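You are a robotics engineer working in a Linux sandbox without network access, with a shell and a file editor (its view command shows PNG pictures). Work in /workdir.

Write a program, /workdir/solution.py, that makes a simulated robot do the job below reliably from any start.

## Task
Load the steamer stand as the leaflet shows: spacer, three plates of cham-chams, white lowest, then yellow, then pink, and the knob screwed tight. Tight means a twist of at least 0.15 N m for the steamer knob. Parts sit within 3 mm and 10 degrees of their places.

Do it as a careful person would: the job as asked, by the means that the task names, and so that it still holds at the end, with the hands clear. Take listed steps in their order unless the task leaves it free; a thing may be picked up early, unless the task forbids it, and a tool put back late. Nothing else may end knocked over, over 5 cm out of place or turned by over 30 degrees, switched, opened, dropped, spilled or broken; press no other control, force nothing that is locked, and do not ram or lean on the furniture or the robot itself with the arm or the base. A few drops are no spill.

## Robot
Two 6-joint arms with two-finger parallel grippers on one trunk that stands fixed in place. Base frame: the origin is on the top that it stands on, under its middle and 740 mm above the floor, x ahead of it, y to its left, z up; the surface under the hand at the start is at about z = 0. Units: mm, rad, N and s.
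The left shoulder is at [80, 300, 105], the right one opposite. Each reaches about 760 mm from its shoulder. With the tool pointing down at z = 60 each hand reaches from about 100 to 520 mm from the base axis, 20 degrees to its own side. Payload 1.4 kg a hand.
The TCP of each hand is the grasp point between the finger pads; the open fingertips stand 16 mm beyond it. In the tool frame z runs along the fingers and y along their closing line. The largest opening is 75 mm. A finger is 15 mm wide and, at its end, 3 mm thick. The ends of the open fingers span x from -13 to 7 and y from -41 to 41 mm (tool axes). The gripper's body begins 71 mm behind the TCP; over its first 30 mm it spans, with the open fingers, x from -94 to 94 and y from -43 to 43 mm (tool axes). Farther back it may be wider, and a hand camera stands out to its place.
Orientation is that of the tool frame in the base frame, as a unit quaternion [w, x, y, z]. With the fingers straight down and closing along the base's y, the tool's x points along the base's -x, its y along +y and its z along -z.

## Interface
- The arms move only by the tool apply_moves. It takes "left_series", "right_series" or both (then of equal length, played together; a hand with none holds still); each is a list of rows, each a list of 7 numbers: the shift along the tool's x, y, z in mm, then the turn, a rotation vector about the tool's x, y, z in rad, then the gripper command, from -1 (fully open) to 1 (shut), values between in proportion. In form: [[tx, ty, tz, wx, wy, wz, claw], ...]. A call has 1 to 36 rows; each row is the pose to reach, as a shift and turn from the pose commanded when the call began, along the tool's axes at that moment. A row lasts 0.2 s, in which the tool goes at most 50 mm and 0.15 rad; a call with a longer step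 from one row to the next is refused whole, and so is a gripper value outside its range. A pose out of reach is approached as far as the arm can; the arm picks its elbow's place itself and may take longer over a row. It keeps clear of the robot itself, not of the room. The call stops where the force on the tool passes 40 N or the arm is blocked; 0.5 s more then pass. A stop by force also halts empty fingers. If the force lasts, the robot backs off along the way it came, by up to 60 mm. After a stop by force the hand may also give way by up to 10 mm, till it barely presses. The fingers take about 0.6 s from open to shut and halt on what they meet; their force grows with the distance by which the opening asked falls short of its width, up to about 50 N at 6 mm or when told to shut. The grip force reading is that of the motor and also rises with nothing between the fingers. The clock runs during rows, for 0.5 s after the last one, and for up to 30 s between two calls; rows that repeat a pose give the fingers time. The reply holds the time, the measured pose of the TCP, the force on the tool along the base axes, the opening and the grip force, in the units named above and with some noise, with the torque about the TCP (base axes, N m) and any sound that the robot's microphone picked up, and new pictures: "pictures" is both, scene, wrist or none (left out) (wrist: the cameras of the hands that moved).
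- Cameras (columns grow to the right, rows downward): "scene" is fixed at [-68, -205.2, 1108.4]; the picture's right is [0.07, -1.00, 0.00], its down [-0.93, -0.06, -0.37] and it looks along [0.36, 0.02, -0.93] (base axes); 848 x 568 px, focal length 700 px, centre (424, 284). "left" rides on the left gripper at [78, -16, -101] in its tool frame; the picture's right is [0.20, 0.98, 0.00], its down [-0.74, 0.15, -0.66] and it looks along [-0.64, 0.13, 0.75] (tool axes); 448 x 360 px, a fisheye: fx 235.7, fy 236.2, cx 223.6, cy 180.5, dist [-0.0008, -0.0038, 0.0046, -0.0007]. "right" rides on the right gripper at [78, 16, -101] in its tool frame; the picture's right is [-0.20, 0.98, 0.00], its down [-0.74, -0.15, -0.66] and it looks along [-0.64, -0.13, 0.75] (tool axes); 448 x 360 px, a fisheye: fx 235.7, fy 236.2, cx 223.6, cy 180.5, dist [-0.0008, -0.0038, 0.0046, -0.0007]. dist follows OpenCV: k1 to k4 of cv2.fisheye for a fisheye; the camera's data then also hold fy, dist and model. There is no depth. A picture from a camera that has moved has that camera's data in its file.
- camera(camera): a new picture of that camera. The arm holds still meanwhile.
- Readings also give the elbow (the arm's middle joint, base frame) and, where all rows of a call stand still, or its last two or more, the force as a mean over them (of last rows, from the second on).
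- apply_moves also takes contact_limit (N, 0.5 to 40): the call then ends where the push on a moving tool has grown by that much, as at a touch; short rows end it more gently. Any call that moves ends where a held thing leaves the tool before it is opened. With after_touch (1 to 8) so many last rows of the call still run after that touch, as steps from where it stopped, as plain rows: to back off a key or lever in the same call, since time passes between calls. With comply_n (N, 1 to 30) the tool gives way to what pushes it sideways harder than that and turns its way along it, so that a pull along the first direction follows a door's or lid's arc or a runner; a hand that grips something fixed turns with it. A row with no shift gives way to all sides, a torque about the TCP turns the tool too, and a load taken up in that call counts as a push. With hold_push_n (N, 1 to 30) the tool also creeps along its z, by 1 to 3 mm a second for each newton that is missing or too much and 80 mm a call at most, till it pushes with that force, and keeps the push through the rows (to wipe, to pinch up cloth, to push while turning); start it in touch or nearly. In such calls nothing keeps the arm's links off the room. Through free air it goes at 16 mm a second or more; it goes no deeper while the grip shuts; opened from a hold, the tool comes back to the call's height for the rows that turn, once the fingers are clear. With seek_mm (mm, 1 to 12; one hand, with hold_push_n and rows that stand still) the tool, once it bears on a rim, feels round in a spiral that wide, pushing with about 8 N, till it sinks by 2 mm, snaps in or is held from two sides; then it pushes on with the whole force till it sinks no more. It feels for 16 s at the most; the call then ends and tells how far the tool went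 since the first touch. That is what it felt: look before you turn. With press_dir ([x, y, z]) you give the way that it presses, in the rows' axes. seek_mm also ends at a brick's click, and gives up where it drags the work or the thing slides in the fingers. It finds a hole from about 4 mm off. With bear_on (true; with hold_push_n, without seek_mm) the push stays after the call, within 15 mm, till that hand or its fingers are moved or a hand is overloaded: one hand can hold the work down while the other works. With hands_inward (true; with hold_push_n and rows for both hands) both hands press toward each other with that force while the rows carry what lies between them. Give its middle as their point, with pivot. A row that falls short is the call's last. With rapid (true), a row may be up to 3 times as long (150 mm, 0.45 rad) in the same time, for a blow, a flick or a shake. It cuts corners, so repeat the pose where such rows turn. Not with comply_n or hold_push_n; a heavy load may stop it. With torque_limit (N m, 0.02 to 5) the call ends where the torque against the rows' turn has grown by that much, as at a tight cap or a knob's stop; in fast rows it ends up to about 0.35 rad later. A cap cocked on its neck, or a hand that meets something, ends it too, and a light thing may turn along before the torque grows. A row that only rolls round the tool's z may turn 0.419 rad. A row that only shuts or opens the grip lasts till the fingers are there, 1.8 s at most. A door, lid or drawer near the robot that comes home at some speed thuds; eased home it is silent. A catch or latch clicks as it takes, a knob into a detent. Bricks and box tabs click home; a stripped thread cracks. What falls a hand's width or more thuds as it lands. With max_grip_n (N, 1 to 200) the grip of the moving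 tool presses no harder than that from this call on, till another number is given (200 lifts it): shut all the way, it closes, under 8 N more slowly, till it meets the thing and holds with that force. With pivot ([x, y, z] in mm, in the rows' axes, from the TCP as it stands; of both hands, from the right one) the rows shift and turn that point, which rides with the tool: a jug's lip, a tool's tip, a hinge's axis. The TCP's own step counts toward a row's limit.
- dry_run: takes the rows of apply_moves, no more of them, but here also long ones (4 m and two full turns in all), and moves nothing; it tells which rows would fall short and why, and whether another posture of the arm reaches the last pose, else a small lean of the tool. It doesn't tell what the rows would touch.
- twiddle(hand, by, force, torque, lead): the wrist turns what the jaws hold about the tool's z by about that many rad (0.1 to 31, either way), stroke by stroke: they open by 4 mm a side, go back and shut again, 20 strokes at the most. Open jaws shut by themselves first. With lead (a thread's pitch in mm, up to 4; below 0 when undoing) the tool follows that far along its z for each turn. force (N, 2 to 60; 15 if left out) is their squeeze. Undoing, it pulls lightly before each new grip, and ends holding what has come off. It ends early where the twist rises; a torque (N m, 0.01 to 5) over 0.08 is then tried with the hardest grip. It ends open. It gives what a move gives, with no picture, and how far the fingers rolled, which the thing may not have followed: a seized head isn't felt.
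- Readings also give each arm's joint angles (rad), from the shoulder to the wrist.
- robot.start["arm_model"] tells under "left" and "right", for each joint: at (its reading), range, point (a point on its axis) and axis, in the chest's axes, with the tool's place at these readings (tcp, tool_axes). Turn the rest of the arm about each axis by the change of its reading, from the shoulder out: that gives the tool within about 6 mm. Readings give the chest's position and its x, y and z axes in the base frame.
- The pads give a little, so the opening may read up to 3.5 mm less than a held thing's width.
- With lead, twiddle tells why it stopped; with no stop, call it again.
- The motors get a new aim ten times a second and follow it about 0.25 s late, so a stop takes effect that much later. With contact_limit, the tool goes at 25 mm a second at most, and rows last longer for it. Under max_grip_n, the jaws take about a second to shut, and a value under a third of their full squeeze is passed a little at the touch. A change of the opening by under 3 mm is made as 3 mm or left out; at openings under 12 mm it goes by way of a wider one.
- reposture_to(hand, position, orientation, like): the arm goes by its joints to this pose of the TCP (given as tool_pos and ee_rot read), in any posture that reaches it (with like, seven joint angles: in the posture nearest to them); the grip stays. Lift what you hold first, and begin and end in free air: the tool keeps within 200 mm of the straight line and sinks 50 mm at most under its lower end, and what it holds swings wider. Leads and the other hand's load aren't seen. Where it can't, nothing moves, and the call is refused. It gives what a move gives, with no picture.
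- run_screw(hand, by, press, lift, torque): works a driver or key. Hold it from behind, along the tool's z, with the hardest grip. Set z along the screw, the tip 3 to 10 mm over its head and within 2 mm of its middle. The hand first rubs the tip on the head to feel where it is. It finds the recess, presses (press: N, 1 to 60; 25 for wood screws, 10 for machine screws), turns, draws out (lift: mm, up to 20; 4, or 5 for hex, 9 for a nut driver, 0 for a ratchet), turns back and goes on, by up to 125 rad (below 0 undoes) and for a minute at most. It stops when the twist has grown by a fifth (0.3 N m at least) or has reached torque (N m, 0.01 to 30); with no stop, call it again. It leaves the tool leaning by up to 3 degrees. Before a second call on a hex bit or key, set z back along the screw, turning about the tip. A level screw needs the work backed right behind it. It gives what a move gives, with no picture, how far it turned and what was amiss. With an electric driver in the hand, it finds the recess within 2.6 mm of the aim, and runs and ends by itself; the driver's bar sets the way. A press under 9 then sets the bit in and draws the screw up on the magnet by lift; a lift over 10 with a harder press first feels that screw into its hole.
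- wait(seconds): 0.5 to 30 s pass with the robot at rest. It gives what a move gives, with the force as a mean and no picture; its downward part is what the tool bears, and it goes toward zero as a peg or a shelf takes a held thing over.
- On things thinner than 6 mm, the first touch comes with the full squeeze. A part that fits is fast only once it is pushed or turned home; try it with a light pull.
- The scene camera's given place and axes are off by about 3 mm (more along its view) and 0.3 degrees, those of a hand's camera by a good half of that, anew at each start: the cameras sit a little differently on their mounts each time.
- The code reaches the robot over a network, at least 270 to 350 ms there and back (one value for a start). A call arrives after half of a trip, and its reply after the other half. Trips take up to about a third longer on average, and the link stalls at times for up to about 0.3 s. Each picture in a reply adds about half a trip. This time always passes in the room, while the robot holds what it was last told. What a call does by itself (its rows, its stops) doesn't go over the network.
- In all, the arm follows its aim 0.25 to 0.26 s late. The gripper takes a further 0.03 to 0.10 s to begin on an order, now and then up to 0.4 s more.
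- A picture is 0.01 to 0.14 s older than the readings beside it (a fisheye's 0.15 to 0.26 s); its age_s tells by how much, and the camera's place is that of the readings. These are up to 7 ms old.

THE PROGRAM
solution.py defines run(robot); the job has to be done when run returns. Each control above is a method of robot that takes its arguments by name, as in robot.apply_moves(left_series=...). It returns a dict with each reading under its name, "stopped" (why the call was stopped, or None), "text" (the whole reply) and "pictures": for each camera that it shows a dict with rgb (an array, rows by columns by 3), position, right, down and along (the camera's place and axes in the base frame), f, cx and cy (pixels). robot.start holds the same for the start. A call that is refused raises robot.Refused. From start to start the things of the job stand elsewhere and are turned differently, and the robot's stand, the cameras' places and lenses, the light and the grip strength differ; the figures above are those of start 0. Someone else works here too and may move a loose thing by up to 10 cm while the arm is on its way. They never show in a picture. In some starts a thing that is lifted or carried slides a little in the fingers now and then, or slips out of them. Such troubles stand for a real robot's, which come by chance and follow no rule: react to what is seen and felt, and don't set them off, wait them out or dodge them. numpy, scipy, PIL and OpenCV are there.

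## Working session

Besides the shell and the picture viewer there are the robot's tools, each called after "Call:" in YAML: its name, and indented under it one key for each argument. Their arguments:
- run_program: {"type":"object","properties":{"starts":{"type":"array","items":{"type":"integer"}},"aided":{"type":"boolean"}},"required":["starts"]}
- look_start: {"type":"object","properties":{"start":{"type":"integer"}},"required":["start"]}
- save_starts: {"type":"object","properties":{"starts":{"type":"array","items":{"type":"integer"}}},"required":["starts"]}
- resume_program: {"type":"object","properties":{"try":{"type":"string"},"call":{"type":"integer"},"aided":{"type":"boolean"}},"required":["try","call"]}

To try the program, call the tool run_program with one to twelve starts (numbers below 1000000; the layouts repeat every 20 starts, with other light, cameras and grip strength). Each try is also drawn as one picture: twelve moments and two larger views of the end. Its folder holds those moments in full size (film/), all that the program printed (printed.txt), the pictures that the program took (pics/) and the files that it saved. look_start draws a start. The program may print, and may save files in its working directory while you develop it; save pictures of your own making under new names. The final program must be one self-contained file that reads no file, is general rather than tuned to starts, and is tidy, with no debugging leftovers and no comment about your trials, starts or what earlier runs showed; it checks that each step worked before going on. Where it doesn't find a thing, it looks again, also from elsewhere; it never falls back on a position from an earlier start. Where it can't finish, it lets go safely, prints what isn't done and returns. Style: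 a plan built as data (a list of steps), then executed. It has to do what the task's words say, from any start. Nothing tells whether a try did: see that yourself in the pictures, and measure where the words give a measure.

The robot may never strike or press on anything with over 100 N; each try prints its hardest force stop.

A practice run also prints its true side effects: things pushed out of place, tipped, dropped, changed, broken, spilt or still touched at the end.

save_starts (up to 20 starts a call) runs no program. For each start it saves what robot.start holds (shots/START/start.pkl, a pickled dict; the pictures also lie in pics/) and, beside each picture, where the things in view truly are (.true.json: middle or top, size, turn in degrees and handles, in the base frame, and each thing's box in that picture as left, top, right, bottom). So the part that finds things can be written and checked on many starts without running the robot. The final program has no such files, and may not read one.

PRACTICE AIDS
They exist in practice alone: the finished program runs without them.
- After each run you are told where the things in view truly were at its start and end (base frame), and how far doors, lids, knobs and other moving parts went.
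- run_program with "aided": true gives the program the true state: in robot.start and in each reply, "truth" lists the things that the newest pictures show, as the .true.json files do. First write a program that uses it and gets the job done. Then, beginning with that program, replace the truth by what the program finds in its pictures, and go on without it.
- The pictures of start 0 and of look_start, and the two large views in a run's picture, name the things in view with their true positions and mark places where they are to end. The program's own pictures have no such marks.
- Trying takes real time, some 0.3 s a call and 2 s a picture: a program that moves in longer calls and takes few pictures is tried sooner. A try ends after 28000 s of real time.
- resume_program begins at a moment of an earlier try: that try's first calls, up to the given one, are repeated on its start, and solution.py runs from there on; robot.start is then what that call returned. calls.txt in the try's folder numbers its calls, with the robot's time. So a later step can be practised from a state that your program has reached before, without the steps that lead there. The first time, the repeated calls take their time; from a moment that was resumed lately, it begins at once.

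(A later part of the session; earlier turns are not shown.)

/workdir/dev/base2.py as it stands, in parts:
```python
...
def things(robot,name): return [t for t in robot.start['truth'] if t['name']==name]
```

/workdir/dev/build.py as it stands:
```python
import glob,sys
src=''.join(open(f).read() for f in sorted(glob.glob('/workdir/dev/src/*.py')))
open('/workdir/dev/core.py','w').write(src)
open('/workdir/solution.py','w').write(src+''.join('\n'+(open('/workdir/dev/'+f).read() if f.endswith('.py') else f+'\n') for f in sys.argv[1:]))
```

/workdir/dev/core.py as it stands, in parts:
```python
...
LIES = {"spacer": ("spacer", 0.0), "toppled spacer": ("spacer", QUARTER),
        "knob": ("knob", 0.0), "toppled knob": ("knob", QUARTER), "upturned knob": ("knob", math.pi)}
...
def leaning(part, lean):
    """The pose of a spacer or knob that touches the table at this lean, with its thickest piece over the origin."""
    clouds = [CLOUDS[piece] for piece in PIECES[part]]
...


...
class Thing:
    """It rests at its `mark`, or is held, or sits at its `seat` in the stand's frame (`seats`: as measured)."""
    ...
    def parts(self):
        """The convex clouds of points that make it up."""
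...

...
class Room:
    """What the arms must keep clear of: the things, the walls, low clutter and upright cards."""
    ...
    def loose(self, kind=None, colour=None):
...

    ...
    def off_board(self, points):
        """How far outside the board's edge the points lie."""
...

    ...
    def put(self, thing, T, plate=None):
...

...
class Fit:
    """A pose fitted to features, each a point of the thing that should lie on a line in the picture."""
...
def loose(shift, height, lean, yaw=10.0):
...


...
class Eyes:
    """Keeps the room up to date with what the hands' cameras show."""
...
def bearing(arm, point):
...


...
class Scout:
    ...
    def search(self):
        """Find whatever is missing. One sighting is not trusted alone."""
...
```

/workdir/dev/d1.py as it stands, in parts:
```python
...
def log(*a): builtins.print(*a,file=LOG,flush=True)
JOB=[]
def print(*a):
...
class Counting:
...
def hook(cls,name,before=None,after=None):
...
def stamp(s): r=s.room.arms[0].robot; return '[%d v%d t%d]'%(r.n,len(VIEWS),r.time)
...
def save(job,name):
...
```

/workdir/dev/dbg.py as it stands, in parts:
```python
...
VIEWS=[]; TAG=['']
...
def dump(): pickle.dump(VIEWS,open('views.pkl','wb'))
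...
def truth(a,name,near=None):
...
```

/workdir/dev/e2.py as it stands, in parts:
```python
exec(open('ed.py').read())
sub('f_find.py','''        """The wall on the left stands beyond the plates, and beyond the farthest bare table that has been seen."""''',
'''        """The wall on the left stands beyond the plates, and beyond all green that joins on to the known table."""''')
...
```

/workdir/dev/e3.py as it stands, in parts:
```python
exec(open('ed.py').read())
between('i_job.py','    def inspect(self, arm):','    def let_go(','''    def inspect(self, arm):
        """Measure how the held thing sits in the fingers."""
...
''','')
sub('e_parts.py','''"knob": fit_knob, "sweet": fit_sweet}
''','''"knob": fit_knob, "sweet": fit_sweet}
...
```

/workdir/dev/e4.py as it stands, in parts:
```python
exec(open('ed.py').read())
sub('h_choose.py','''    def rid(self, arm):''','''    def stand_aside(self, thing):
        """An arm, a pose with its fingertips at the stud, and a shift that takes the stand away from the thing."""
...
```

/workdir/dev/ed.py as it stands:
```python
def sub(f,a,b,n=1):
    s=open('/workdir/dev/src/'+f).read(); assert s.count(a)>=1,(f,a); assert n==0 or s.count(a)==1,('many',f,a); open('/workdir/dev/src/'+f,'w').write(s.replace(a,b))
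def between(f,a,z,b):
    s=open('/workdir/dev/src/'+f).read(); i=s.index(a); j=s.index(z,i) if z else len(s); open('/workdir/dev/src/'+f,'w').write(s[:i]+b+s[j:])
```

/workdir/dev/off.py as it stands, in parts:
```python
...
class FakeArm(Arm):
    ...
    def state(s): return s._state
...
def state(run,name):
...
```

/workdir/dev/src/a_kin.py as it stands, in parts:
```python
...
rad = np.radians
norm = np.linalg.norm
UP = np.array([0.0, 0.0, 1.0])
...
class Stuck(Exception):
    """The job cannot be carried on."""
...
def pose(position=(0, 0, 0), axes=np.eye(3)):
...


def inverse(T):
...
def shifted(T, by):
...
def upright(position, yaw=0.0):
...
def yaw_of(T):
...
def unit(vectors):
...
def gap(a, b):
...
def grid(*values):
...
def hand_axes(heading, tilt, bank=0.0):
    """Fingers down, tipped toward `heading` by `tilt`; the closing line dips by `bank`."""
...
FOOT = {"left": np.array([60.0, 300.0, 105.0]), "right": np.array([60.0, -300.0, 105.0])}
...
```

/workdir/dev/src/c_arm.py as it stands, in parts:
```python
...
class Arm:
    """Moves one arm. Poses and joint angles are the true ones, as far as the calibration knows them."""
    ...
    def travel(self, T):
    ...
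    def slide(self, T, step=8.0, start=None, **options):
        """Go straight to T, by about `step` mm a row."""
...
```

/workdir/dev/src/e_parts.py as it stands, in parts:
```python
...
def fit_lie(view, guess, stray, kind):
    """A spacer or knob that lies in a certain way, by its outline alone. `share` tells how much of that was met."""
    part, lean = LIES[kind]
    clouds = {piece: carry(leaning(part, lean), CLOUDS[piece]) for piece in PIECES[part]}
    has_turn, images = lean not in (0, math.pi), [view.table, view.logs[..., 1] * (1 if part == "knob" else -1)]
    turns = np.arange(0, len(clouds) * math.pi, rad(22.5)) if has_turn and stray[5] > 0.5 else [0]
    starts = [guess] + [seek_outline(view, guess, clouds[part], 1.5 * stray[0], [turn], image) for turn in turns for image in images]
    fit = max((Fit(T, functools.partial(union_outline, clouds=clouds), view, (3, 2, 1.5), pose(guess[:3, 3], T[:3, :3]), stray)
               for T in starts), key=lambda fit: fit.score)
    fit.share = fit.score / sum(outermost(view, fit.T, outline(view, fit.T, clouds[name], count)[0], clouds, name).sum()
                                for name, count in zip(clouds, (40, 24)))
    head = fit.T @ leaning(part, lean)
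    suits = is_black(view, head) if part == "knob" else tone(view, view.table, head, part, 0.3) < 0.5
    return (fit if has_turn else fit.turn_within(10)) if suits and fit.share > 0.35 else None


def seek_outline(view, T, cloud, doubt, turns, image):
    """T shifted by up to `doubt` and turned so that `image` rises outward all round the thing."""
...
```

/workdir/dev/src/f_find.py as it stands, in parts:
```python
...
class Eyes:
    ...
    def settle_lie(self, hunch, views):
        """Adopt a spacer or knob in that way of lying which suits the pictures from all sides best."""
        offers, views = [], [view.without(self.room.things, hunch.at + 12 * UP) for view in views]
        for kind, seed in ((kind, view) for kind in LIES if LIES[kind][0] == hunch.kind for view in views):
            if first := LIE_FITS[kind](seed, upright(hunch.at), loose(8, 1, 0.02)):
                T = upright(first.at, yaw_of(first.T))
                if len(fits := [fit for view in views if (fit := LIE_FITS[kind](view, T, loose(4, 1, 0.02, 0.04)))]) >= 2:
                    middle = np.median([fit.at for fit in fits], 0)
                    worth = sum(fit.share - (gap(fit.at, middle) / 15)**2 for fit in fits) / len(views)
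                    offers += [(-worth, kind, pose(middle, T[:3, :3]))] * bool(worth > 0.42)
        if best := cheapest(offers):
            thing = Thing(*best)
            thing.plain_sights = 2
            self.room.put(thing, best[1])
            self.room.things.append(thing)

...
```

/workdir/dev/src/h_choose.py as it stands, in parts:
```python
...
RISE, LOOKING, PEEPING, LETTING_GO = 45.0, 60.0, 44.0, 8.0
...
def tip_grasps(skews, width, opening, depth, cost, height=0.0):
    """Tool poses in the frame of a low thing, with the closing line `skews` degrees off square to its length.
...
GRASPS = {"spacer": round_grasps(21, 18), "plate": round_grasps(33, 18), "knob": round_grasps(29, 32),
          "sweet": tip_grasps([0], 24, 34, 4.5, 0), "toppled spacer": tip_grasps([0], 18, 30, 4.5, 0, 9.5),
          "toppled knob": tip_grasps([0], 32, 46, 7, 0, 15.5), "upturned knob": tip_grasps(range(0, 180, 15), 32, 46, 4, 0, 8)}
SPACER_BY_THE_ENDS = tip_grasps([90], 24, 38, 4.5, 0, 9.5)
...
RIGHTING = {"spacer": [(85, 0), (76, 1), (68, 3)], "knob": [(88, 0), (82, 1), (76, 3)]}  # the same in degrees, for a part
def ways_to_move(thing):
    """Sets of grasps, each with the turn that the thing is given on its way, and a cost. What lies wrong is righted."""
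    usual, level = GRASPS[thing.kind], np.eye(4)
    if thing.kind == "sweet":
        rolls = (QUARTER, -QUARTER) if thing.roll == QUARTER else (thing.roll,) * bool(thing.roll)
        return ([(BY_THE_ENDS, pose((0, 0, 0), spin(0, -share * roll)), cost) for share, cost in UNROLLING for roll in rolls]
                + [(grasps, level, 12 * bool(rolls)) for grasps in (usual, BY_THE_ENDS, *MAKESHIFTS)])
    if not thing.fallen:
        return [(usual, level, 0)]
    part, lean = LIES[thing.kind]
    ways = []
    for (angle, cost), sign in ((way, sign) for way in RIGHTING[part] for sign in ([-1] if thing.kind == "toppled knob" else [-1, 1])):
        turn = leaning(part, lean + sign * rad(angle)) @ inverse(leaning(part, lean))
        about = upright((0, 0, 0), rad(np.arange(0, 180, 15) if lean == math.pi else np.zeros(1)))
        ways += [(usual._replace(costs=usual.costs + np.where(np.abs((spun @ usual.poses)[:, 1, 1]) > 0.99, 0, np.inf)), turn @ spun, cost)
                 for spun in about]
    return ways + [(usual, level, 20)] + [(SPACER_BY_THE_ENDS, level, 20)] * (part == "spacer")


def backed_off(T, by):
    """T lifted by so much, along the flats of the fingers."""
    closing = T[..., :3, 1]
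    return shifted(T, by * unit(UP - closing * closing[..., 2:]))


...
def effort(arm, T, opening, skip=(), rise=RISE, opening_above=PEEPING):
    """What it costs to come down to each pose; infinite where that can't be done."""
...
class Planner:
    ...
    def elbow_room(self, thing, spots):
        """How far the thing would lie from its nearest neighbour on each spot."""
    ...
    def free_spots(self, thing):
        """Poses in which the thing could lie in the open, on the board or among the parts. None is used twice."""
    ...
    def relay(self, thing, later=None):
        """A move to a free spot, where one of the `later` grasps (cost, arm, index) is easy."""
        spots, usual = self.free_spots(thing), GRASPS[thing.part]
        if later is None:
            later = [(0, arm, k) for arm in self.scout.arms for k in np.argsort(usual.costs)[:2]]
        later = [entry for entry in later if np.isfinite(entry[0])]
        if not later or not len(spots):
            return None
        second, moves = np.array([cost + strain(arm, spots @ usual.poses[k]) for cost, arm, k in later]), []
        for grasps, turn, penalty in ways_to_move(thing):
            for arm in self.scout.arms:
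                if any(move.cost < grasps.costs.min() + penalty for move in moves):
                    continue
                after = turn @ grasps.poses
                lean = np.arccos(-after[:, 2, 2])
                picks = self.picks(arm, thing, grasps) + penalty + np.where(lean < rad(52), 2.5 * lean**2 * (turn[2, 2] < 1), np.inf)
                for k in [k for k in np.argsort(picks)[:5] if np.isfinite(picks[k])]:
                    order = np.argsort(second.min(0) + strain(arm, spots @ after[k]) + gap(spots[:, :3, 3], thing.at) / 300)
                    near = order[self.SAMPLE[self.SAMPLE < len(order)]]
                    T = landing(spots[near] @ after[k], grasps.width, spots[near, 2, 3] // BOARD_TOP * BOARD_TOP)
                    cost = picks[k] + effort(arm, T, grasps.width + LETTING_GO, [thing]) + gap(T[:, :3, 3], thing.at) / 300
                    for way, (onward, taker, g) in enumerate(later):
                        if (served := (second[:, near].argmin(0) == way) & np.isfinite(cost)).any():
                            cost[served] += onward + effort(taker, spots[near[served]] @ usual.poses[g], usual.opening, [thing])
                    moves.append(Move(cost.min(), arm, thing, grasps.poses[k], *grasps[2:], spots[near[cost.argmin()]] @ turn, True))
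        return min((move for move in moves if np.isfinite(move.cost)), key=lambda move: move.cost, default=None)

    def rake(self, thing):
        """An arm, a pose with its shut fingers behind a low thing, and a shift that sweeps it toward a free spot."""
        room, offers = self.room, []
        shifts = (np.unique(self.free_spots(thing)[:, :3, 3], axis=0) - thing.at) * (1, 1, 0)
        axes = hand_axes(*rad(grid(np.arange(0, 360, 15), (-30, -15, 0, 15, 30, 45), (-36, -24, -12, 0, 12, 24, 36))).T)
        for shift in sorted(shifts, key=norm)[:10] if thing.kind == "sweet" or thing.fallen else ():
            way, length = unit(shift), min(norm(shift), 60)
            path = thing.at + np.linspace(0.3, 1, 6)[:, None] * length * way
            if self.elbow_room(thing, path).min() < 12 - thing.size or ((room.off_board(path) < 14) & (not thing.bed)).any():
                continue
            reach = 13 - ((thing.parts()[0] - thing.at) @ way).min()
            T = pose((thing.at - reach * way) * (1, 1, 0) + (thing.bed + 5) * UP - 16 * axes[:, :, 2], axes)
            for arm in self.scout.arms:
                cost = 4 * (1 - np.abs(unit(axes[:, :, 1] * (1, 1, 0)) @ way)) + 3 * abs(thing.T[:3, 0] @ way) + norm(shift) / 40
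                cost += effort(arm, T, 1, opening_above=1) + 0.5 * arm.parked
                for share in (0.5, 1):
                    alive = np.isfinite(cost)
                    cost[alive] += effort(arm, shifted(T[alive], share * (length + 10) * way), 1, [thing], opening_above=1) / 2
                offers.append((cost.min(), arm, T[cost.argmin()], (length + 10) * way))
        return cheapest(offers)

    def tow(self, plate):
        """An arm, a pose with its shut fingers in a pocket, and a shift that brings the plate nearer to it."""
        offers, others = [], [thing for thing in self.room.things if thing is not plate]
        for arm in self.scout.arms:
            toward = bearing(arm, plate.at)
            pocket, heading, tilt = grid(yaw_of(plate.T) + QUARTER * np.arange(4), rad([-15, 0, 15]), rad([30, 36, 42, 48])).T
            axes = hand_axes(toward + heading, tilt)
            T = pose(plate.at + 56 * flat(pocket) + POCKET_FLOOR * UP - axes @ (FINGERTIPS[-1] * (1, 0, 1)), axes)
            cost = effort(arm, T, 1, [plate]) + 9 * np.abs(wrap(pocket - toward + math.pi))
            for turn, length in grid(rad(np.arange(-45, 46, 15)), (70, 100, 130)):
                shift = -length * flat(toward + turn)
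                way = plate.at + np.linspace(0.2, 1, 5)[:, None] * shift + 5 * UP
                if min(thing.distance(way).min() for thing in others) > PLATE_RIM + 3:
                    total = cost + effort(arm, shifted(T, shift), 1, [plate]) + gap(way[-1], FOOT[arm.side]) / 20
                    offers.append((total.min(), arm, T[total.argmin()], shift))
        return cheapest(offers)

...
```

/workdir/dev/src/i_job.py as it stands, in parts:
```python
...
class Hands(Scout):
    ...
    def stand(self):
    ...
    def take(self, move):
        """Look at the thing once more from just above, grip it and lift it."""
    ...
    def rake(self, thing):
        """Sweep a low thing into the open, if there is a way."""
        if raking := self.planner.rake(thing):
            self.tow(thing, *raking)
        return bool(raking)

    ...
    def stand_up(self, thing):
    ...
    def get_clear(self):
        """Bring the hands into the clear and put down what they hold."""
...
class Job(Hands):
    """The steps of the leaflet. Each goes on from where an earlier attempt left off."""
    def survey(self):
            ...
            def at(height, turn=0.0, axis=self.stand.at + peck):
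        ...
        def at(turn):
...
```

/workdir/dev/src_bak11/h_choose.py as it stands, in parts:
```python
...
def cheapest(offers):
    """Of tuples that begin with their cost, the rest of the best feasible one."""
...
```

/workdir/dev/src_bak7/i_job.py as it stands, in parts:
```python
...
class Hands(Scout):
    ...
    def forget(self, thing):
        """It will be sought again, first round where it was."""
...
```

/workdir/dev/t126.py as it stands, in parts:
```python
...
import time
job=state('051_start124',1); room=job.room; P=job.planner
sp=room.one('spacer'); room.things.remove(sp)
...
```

```bash
cd /workdir/dev; python3 - <<'E'
exec(open('ed.py').read())
sub('h_choose.py','''tip_grasps(range(0, 180, 15), 32, 46, 4, 0, 8)''','''tip_grasps([0], 32, 46, 4, 0, 8)''')
between('h_choose.py','''    part, lean = LIES[thing.kind]
    ways = []''','''def backed_off(''','''    (part, lean), signs = LIES[thing.kind], [-1] if thing.kind == "toppled knob" else [-1, 1]
    return ([(usual, leaning(part, lean + sign * rad(angle)) @ inverse(leaning(part, lean)), cost)
             for angle, cost in RIGHTING[part] for sign in signs]
            + [(usual, level, 20)] + [(SPACER_BY_THE_ENDS, level, 20)] * (part == "spacer"))


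''')
sub('h_choose.py','''        """A move to a free spot, where one of the `later` grasps (cost, arm, index) is easy."""
        spots, usual = self.free_spots(thing), GRASPS[thing.part]
        if later is None:
            later = [(0, arm, k) for arm in self.scout.arms for k in np.argsort(usual.costs)[:2]]''','''        """A move to a free spot, where one of the `later` grasps (cost, arm, index) is easy.
        For a fallen part that is its last and most slanted one, from which it can be righted."""
        spots, usual = self.free_spots(thing), GRASPS[thing.kind]
        if later is None:
            later = [(0, arm, k) for arm in self.scout.arms for k in ([-1] if thing.fallen else np.argsort(usual.costs)[:2])]''')
between('h_choose.py','    def rake(self, thing):','    def tow(self, plate):','''    def rake(self, thing):
        """An arm, a pose with its shut fingers behind a low thing, and a shift that sweeps it toward a free spot."""
        room, ways, offers = self.room, [], []
        axes = hand_axes(*rad(grid(np.arange(0, 360, 15), (-30, -15, 0, 15, 30, 45), np.arange(-36, 37, 12))).T)
        for to_spot in sorted((np.unique(self.free_spots(thing)[:, :3, 3], axis=0) - thing.at) * (1, 1, 0), key=norm):
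            way, length = unit(to_spot), min(norm(to_spot), 60)
            path = thing.at + np.linspace(0.3, 1, 6)[:, None] * length * way
            if (norm(to_spot) > 220 or any(way @ other > 0.985 for other in ways) or self.elbow_room(thing, path).min() < 12 - thing.size
                    or (room.off_board(path).min() < 14 and not thing.bed)):
                continue
            ways.append(way)
            reach, shift = 13 - ((thing.parts()[0] - thing.at) @ way).min(), (length + 10) * way
            T = pose((thing.at - reach * way) * (1, 1, 0) + (thing.bed + 5) * UP - 16 * axes[:, :, 2], axes)
            for arm in self.scout.arms:
                cost = 4 * (1 - np.abs(unit(axes[:, :, 1] * (1, 1, 0)) @ way)) + 3 * abs(thing.T[:3, 0] @ way) + norm(to_spot) / 40
                cost += effort(arm, T, 1, opening_above=1) + 0.5 * arm.parked
                for share in (0.5, 1):
                    alive = np.isfinite(cost)
                    cost[alive] += effort(arm, shifted(T[alive], share * shift), 1, [thing], opening_above=1) / 2
                offers.append((cost.min(), arm, T[cost.argmin()], shift))
        return cheapest(offers)

''')
sub('i_job.py','''        if raking := self.planner.rake(thing):''','''        if raking := (thing.kind == "sweet" or thing.fallen) and not thing.plate and self.planner.rake(thing):''')
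E
python3 build.py; python3 t126.py | tail -11
cat > x11.py <<'E'
hook(Eyes,'settle_lie',lambda s,h,v:len(s.room.things),lambda s,n,r,h,v:log('   lie',h.kind,h.at.round(),'v%d'%len(VIEWS),len(s.room.things)>n and (s.room.things[-1].kind,s.room.things[-1].at.round(),round(np.degrees(yaw_of(s.room.things[-1].T)))),truth(v[0].arm,'sleeve' if h.kind=='spacer' else 'steamer knob')))
def run(robot):
    robot=Counting(robot); room=Room(); room.arms=[Arm(robot,side,room) for side in FOOT]; job=Job(room,Eyes(room)); JOB.append(job)
    def righted():
        for n in range(8):
            try:
                job.get_clear(); job.search(); F=[t for t in room.loose() if t.fallen]
                if not F: return
                job.stand_up(F[0])
            except Setback as e: print('  ',e)
        raise Stuck('not righted')
    try:
        job.survey(); log('== 1',stamp(job)); save(job,'state1.pkl'); rng=np.random.default_rng(int(abs(job.stand.at[0]*100)))
        for t in room.loose('sweet'):
            if min(gap(t.at,f) for f in FOOT.values())<105: builtins.print('rake',t.at,job.rake(t)); job.search(); builtins.print([u.at.round() for u in room.loose('sweet',t.colour)])
        for kind in ORDER:
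            try:
                thing=room.loose(kind)[0]; move=job.planner.relay(thing)
                a=move.arm; job.take(move); h=rng.choice([30,45,60] if kind=='spacer' else [80,120,160]); T=shifted(move.goal@move.grasp,h*UP)
                a.travel(shifted(T,max(47-h,0)*UP)); a.slide(T); a.width=a.opening+8; a.held=None; a.slide(shifted(T,[rng.normal()*20,rng.normal()*20,20]),9); thing.T=a.T; job.eyes.forget(thing)
                log('== drop',kind,h,a.T[:3,3].round(),stamp(job)); save(job,'drop%d.pkl'%robot.n); a.width=LOOKING; a.slide(shifted(a.T,30*UP))
            except Setback as e: print(e)
            righted()
        log('== end',stamp(job)); save(job,'state2.pkl')
    except Stuck as e: print('STUCK',e)
    except Exception: builtins.print(traceback.format_exc()[-600:])
    finally: dump()
E
python3 build.py dbg.py d1.py x11.py "ORDER=['spacer','knob']*3"
```

```text
toppled knob (242, -138) 130 right h87 t-32 b0 -> [ 230. -115.   23.] h62 t50 b0 w32 cost 3.7 turn 82 0.4s
toppled knob (242, -138) 250 right h29 t48 b0 -> [ 226. -116.   24.] h-103 t-40 b-0 w32 cost 3.1 turn 88 0.4s
toppled knob (480, -20) 20 right h-14 t24 b0 -> [ 234. -130.    0.] h92 t24 b0 w32 cost 21.3 turn 0 0.5s
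toppled knob (480, -20) 110 left h-33 t48 b0 -> [115. -82.  24.] h94 t-40 b-0 w32 cost 4.6 turn 88 0.3s
toppled knob (313, -110) 90 None 0.0s
upturned knob (242, -138) 0 right h-42 t-0 b0 -> [ 234. -130.    0.] h76 t-0 b0 w32 cost 20.0 turn 0 0.9s
upturned knob (242, -138) 70 right h29 t48 b0 -> [ 238. -163.   15.] h78 t-34 b0 w32 cost 3.9 turn 82 0.5s
(142, -334) 72 ('right', 'h-49 t-0 b-24', array([ 150.56, -293.77,   19.62]), array([ -7.73, -69.57,   0.  ])) 1.1s right h-84 t-15 b-16 -> [ 130. -442.   10.] h62 t-15 b-16 w24 cost 5.9 turn 0
(127, -308) 5 ('right', 'h-50 t-0 b-36', array([ 131.14, -274.74,   17.94]), array([  1.57, -69.98,   0.  ])) 0.7s None
(135, -260) -50 [] 0.4s None
(120, -230) 0 [] 0.2s right h-50 t-8 b-8 -> [ 182. -156.   10.] h115 t-8 b-8 w24 cost 2.0 turn 0
```

```bash
cd /workdir/dev; python3 - <<'E'
exec(open('ed.py').read())
sub('f_find.py','''(seed, upright(hunch.at), loose(8, 1, 0.02)):''','''(seed, upright(hunch.at, bearing(seed.arm, hunch.at)), loose(8, 1, 0.02)):''')
between('e_parts.py','''    has_turn, images = lean''','''    fit.share = fit.score / sum''','''    has_turn, images = lean not in (0, math.pi), [view.table, view.logs[..., 1] * (1 if part == "knob" else -1)]
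    stray = np.r_[stray[:5], stray[5] if has_turn else 0.01]
    turns = np.arange(0, len(clouds) * math.pi, rad(22.5)) if stray[5] > 0.5 else [0]
    starts = [guess] + [seek_outline(view, guess, clouds[part], 1.5 * stray[0], [turn], image) for turn in turns for image in images]
    fit = max((Fit(T, functools.partial(union_outline, clouds=clouds), view, (3, 2, 1.5), guess, stray) for T in starts),
              key=lambda fit: fit.score)
''')
E
python3 build.py; cat > t127.py <<'E'
exec(open('off.py').read())
job=state('051_start124',1); room=job.room; P=job.planner
print([(str(t)[:3],t.at[:2].round()) for t in room.things if t.at[0]<330 and t.at[1]<0])
_e=effort
def effort(arm,T,*a,**k):
    r=_e(arm,T,*a,**k); print('   ',arm.side,len(T),np.isfinite(r).sum(),len(T) and (T[0,:3,3]+16*T[0,:3,2]).round()); return r
t=Thing('sweet',upright((135,-260,10),rad(-50)),'yellow'); room.put(t,t.T); room.things.append(t); P.rake(t)
E
python3 t127.py
```

```text
[('whi', array([ 184., -384.])), ('yel', array([ 201., -454.])), ('pin', array([ 144., -232.])), ('pin', array([ 298., -250.])), ('whi', array([ 223., -280.])), ('kno', array([ 109., -143.])), ('spa', array([ 242., -138.])), ('whi', array([282., -79.]))]
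    left 1008 0 [ 104. -244.    5.]
    left 0 0 0
    left 0 0 0
    right 1008 0 [ 104. -244.    5.]
    right 0 0 0
    right 0 0 0
    left 1008 0 [ 136. -227.    5.]
    left 0 0 0
    left 0 0 0
    right 1008 0 [ 136. -227.    5.]
    right 0 0 0
    right 0 0 0
    left 1008 0 [ 108. -237.    5.]
    left 0 0 0
    left 0 0 0
    right 1008 2 [ 108. -237.    5.]
    right 2 0 [ 134. -259.    5.]
    right 0 0 0
```

```bash
cd /workdir/dev; ls; wc -l src/*.py; cat x11.py; cat d1.py; cat dbg.py
```

```text
__pycache__
a_kin_old.py
alltruth.pkl
base0.py
base1.py
base2.py
build.py
cal11.pkl
cal5.pkl
cal6.pkl
chamset.pkl
core.py
d1.py
d2.py
d5.py
dbg.py
e1.py
e2.py
e3.py
e4.py
e5.py
e6.py
e7.py
ed.py
fake.py
geo.py
hues.pkl
kin.py
lay.npy
log.txt
mont.py
mp.py
o1.txt
o2.txt
off.py
p1.pkl
p2.pkl
pk.py
pl.npy
s1.py
s78.pkl
src
src_bak1
src_bak10
src_bak11
src_bak2
src_bak3
src_bak4
src_bak5
src_bak6
src_bak7
src_bak8
src_bak9
sumr.sh
sv5.pkl
sv6.pkl
t1.py
t10.py
t100.py
t101.py
t102.py
t103.py
t104.py
t105.py
t106.py
t107.py
t108.py
t109.py
t11.py
t110.py
t111.py
t112.py
t113.py
t114.py
t115.py
t116.py
t117.py
t118.py
t119.py
t12.py
t120.py
t121.py
t122.py
t123.py
t124.py
t125.py
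t126.py
t127.py
t13.py
t14.py
t15.py
t16.py
t17.py
t18.py
t19.py
t2.py
t20.py
t21.py
t22.py
t23.py
t24.py
t25.py
t26.py
t27.py
t28.py
t29.py
t3.py
t30.py
t31.py
t32.py
t33.py
t34.py
t35.py
t36.py
t37.py
t38.py
t39.py
t4.py
t40.py
t41.py
t42.py
t43.py
t44.py
t45.py
t46.py
t47.py
t48.py
t49.py
t5.py
t50.py
t51.py
t52.py
t53.py
t54.py
t55.py
t56.py
t57.py
t58.py
t59.py
t6.py
t60.py
t61.py
t62.py
t63.py
t64.py
t65.py
t66.py
t67.py
t68.py
t69.py
t7.py
t70.py
t71.py
t72.py
t73.py
t74.py
t75.py
t76.py
t77.py
t78.py
t79.py
t8.py
t80.py
t81.py
t82.py
t83.py
t84.py
t85.py
t86.py
t87.py
t88.py
t89.py
t9.py
t90.py
t91.py
t92.py
t93.py
t94.py
topset.py
v
vis0.py
vm.py
x0.py
x1.py
x10.py
x11.py
x2.py
x3.py
x4.py
x5.py
x6.py
x7.py
x8.py
x9.py
   208 src/a_kin.py
   226 src/b_room.py
   362 src/c_arm.py
   214 src/d_view.py
   279 src/e_parts.py
   342 src/f_find.py
   201 src/g_survey.py
   287 src/h_choose.py
   462 src/i_job.py
    43 src/z_run.py
  2624 total
hook(Eyes,'settle_lie',lambda s,h,v:len(s.room.things),lambda s,n,r,h,v:log('   lie',h.kind,h.at.round(),'v%d'%len(VIEWS),len(s.room.things)>n and (s.room.things[-1].kind,s.room.things[-1].at.round(),round(np.degrees(yaw_of(s.room.things[-1].T)))),truth(v[0].arm,'sleeve' if h.kind=='spacer' else 'steamer knob')))
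def run(robot):
    robot=Counting(robot); room=Room(); room.arms=[Arm(robot,side,room) for side in FOOT]; job=Job(room,Eyes(room)); JOB.append(job)
    def righted():
        for n in range(8):
            try:
                job.get_clear(); job.search(); F=[t for t in room.loose() if t.fallen]
                if not F: return
                job.stand_up(F[0])
            except Setback as e: print('  ',e)
        raise Stuck('not righted')
    try:
        job.survey(); log('== 1',stamp(job)); save(job,'state1.pkl'); rng=np.random.default_rng(int(abs(job.stand.at[0]*100)))
        for t in room.loose('sweet'):
            if min(gap(t.at,f) for f in FOOT.values())<105: builtins.print('rake',t.at,job.rake(t)); job.search(); builtins.print([u.at.round() for u in room.loose('sweet',t.colour)])
        for kind in ORDER:
            try:
                thing=room.loose(kind)[0]; move=job.planner.relay(thing)
                a=move.arm; job.take(move); h=rng.choice([30,45,60] if kind=='spacer' else [80,120,160]); T=shifted(move.goal@move.grasp,h*UP)
                a.travel(shifted(T,max(47-h,0)*UP)); a.slide(T); a.width=a.opening+8; a.held=None; a.slide(shifted(T,[rng.normal()*20,rng.normal()*20,20]),9); thing.T=a.T; job.eyes.forget(thing)
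                log('== drop',kind,h,a.T[:3,3].round(),stamp(job)); save(job,'drop%d.pkl'%robot.n); a.width=LOOKING; a.slide(shifted(a.T,30*UP))
            except Setback as e: print(e)
            righted()
        log('== end',stamp(job)); save(job,'state2.pkl')
    except Stuck as e: print('STUCK',e)
    except Exception: builtins.print(traceback.format_exc()[-600:])
    finally: dump()
import sys,functools,builtins,io,traceback
RESUME=None; STOP=None; ONCE=[1]
LOG=open('log.txt','w')
def log(*a): builtins.print(*a,file=LOG,flush=True)
JOB=[]
def print(*a):
    builtins.print(*a); log('!!',JOB and stamp(JOB[0]),*a)
    if JOB: save(JOB[0],'fail%d.pkl'%JOB[0].room.arms[0].robot.n)
class Counting:
    def __init__(s,r,n=0): s.r=r; s.n=n; s.start=r.start; s.Refused=r.Refused; s.time=0
    def __getattr__(s,k):
        f=getattr(s.r,k)
        def g(**kw):
            s.n+=1; r=f(**kw); s.time=r.get('time',0)
            if r.get('stopped') or any(w in r['text'] for w in('sound','heard','out of reach')): log('   [%d]'%s.n,*[x[:260] for x in extra(r)])
            return r
        return g
def near_truth(a,thing,p=None):
    p=thing.at if p is None else p; c=[t for t in a.reply.get('truth',[]) if (t['name'] in KIND or 'cham' in t['name']) and from_truth(t).kind==thing.kind and from_truth(t).colour==thing.colour]
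    if not c: return ''
    t=min(c,key=lambda t:norm(from_truth(t).at-p)); return 'TRUE %s y%d t%d'%(from_truth(t).at,t['yaw'],t.get('tilt',0))
def describe(m):
    T=m.goal@m.grasp; P=m.thing.T@m.grasp; f=lambda T:'h%.0f t%.0f b%.0f'%(np.degrees(wrap(math.atan2(-T[0,1],T[1,1])-bearing(m.arm,T[:3,3]))),np.degrees(math.asin(-T[2,0])),np.degrees(math.asin(T[2,1])))
    return '%s %s%s at %s %s %s -> %s %s w%d cost %.1f%s'%(m.arm.side,m.thing,' askew'*bool(m.thing.askew),m.thing.at.round(),(m.thing.votes-m.thing.votes.max()).round() if m.thing.kind=='sweet' else '',f(P),m.goal[:3,3].round(),f(T),m.width,m.cost,' RELAY'*m.relay)
def hook(cls,name,before=None,after=None):
    f=getattr(cls,name)
    @functools.wraps(f)
    def g(s,*a,**k):
        x=before and before(s,*a); r=f(s,*a,**k); after and after(s,x,r,*a); return r
    setattr(cls,name,g)
def stamp(s): r=s.room.arms[0].robot; return '[%d v%d t%d]'%(r.n,len(VIEWS),r.time)
hook(Hands,'take',lambda s,m:log(stamp(s),'take',describe(m)),lambda s,x,r,m:log('   opening',m.arm.opening,m.arm.reply[m.arm.side+'_gripper_force']))
hook(Hands,'inspect',lambda s,a:a.hold.copy(),lambda s,h,r,a:log('   v%d in hand'%(len(VIEWS)-1),(difference(a.hold,h)*[1,1,1,57,57,57]).round(1),a.opening,'est',(a.T@a.hold)[:3,3].round(),near_truth(a,a.held)))
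hook(Hands,'come_down',None,lambda s,x,r,a,T:log('   down',r.round(1)))
hook(Hands,'put_aside',None,lambda s,x,r,m:log('   v%d put'%(len(VIEWS)-1),m.thing.at.round(1),m.thing.votes.round(),near_truth(m.arm,m.thing)))
hook(Hands,'carry_stand',lambda s,a,T,d:log(stamp(s),'carry stand',a.side,s.stand.at.round(),d.round()))
hook(Hands,'sight_stack',None,lambda s,x,r,a:log(stamp(s),'stack',s.stand.at.round(1),'y%.0f'%np.degrees(yaw_of(s.stand.T)),near_truth(a,s.room.top or s.stand)))
_h=Job.height
def _height(a): z=_h(a); log('   height %.1f yaw %.0f'%(z,np.degrees(yaw_of(a.T@a.hold)))); return z
Job.height=staticmethod(_height)
hook(Scout,'confirm',lambda s,t:log(stamp(s),'confirm',t,t.at.round()),lambda s,x,r,t:r or log('   refuted'))
hook(Hands,'tow',lambda s,p,a,T,d:log(stamp(s),'tow',p.at.round(),d.round()))
def _watch(s,x,r,a):
    k=s.room.one('knob'); left=np.degrees((k.seat[2,3]-s.room.next_seat)/PITCH+TIGHTENING_TURN)
    if left<400 or r[1]!=(k.seat[2,3]>157.5) and abs(k.seat[2,3]-157.5)>1.5: log('   v%d left %.0f pink %.0f'%(len(VIEWS)-1,left,np.degrees(r[0])),r[1],near_truth(a,s.room.top))
hook(Job,'watch_knob',None,_watch)
hook(Planner,'strokes',None,lambda s,x,r,k:log('   strokes',r[0].side,'tilt %.0f'%np.degrees(math.asin(-r[1][2,0])),np.degrees(r[2:]).round()))
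def save(job,name):
    R=job.room.arms[0].robot; keep_=[(a,a.reply,getattr(a,'cut_short',None)) for a in job.room.arms]; views=getattr(job,'views',[]); job.views=[]
    for a in job.room.arms: a.robot=None; a.reply={k:v for k,v in a.reply.items() if k!='pictures'}; a.cut_short=None
    try:
        with open(name,'wb') as f: Saver(f).dump(job)
    finally:
        job.views=views
        for a,r,c in keep_: a.robot,a.reply,a.cut_short=R,r,c
def pocket_truth(job,every):
    T=VIEWS[-1]['truth'] or []; P=[t for t in T if 'plate' in t['name'] and gap(t['centre'],job.stand.at)<30]
    for p in sorted(P,key=lambda t:-t['centre'][2])[:3 if every else 1]:
        F=inverse(from_truth(p).T); out=[]
        for t in T:
            if 'cham' in t['name'] and gap(t['centre'],p['centre'])<90 and abs(t['centre'][2]-p['centre'][2])<20:
                X=F@from_truth(t).T; k=gap(POCKETS[:,:3,3],X[:3,3]).argmin(); D=inverse(POCKETS[k])@X; bad='BAD'*bool(norm(D[:2,3])>2.7 or abs(wrap(t.get('tilt',0),180))>8)
                if every: out.append('%s%d:%d,%d%s'%(t['name'][0],k,*D[:2,3].round(),bad))
                else: log('   pocket',k,D[:3,3].round(1),'y%.0f t%d'%(np.degrees(wrap(yaw_of(D),math.pi)),t.get('tilt',0)),bad)
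        if every: log('   final',*out)
def run(robot):
    robot=Counting(robot); first=0
    if RESUME:
        folder,first,robot.n=RESUME[:3]; job=Loader(open('/workdir/runs/%s/%s.pkl'%(folder,'fail%d'%robot.n if RESUME[3:] else 'state%d'%first),'rb')).load()
        for a in job.room.arms: a.robot=robot
        for t in job.room.things: t.plain_sights=getattr(t,"plain_sights",2)
        job.room.found_at=getattr(job.room,'found_at',[t.at for t in job.room.things])
    else:
        room=Room(); room.arms=[Arm(robot,side,room) for side in FOOT]; job=Job(room,Eyes(room))
    JOB.append(job)
    for a in job.room.arms: a.barred=getattr(a,'barred',[])
    job.eyes.gone=getattr(job.eyes,"gone",[])
    try:
        if RESUME and RESUME[3:]: PLAN[first]=PLAN[first]._replace(action=(lambda f:lambda job,*a:(ONCE and ONCE.pop() and job.recover(),f(job,*a)))(PLAN[first].action))
        for k,step in list(enumerate(PLAN))[first:STOP]:
            log('==',k,stamp(job),step.what); save(job,'state%d.pkl'%k); perform(job,step,(Setback,robot.Refused))
            if 'lay' in step.what or 'screw' in step.what: pocket_truth(job,'screw' in step.what)
        log('== end',stamp(job),'cpu',round(time.process_time()),'MB',__import__('resource').getrusage(0).ru_maxrss>>10); save(job,'state%d.pkl'%(k+1))
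    except Stuck as e: print('STUCK',e)
    except Exception: print(traceback.format_exc()[-900:])
    finally: dump()
import pickle,time
np.set_printoptions(suppress=True,precision=2,linewidth=200)
VIEWS=[]; TAG=['']
def keep(v,tag,**kw):
    a=v.arm; VIEWS.append(dict(tag=tag,pic=v.lens,side=a.side,state=v.state,opening=a.opening,errors=a.errors.copy(),told_eye=a.told_eye,truth=a.reply.get('truth'),first=a.first_motors,time=a.reply['time'],
        held=a.held and (a.held.kind,a.held.colour,a.hold),things=[(t.kind,t.colour,t.T.copy(),t.seat) for t in a.room.things],**kw)); return v
_look=Arm.look
def _keeping(self):
    import sys; f=sys._getframe(1); names=[]
    while f and len(names)<2:
        if f.f_code.co_name not in ('look','look_from','tour','sweep','<lambda>','<listcomp>'): names.append(f.f_code.co_name)
        f=f.f_back
    return keep(_look(self),TAG[0] or '/'.join(names))
Arm.look=_keeping
def dump(): pickle.dump(VIEWS,open('views.pkl','wb'))
def extra(r): return [x for x in r['text'].split('\n') if not x.startswith(('left_','right_','chest','time','left joints','right joints','truth','pictures'))]
def say(a,tag,T=None):
    r=a.reply; print('%-10s'%tag,'t%.0f'%r['time'],'at',a.T[:3,3],'' if T is None else difference(a.T,T)*[1,1,1,57,57,57],'F',r.get(a.side+'_mean force',r[a.side+'_wrist_force']),'Tz',r[a.side+'_ft_torque'][2],'op',a.opening,r[a.side+'_gripper_force'],*extra(r))
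KIND={'steamer stand':('stand',84),'spacer sleeve':('spacer',12),'steamer plate':('plate',20),'steamer knob':('knob',16)}
def from_truth(t):
    k,h=KIND.get(t['name'],('sweet',0)); return Thing(k,upright(np.array(t['centre'])-h*UP,rad(t['yaw'])),t['name'].split()[0] if k=='sweet' else None)
def truth(a,name,near=None):
    return [(t['centre'],t['yaw'],t.get('tilt')) for t in a.reply.get('truth',[]) if name in t['name'] and (near is None or gap(t['centre'],near)<70)]
class Saver(pickle.Pickler):
    def persistent_id(s,o): return o.__name__ if isinstance(o,type) and globals().get(o.__name__) is o and o.__module__==Room.__module__ else None
class Loader(pickle.Unpickler):
    def persistent_load(s,n): return globals()[n]
```

```bash
cd /workdir/dev; cp -r src src_bak12; python3 build.py dbg.py d1.py x11.py "ORDER=['spacer','knob']*3"; ls -la ../solution.py; ls ../runs | tail -5
```

```text
-rw-r--r-- 1 agent agent 144551 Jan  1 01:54 ../solution.py
054_start3
054_start4
054_start5
054_start8
054_start9
```

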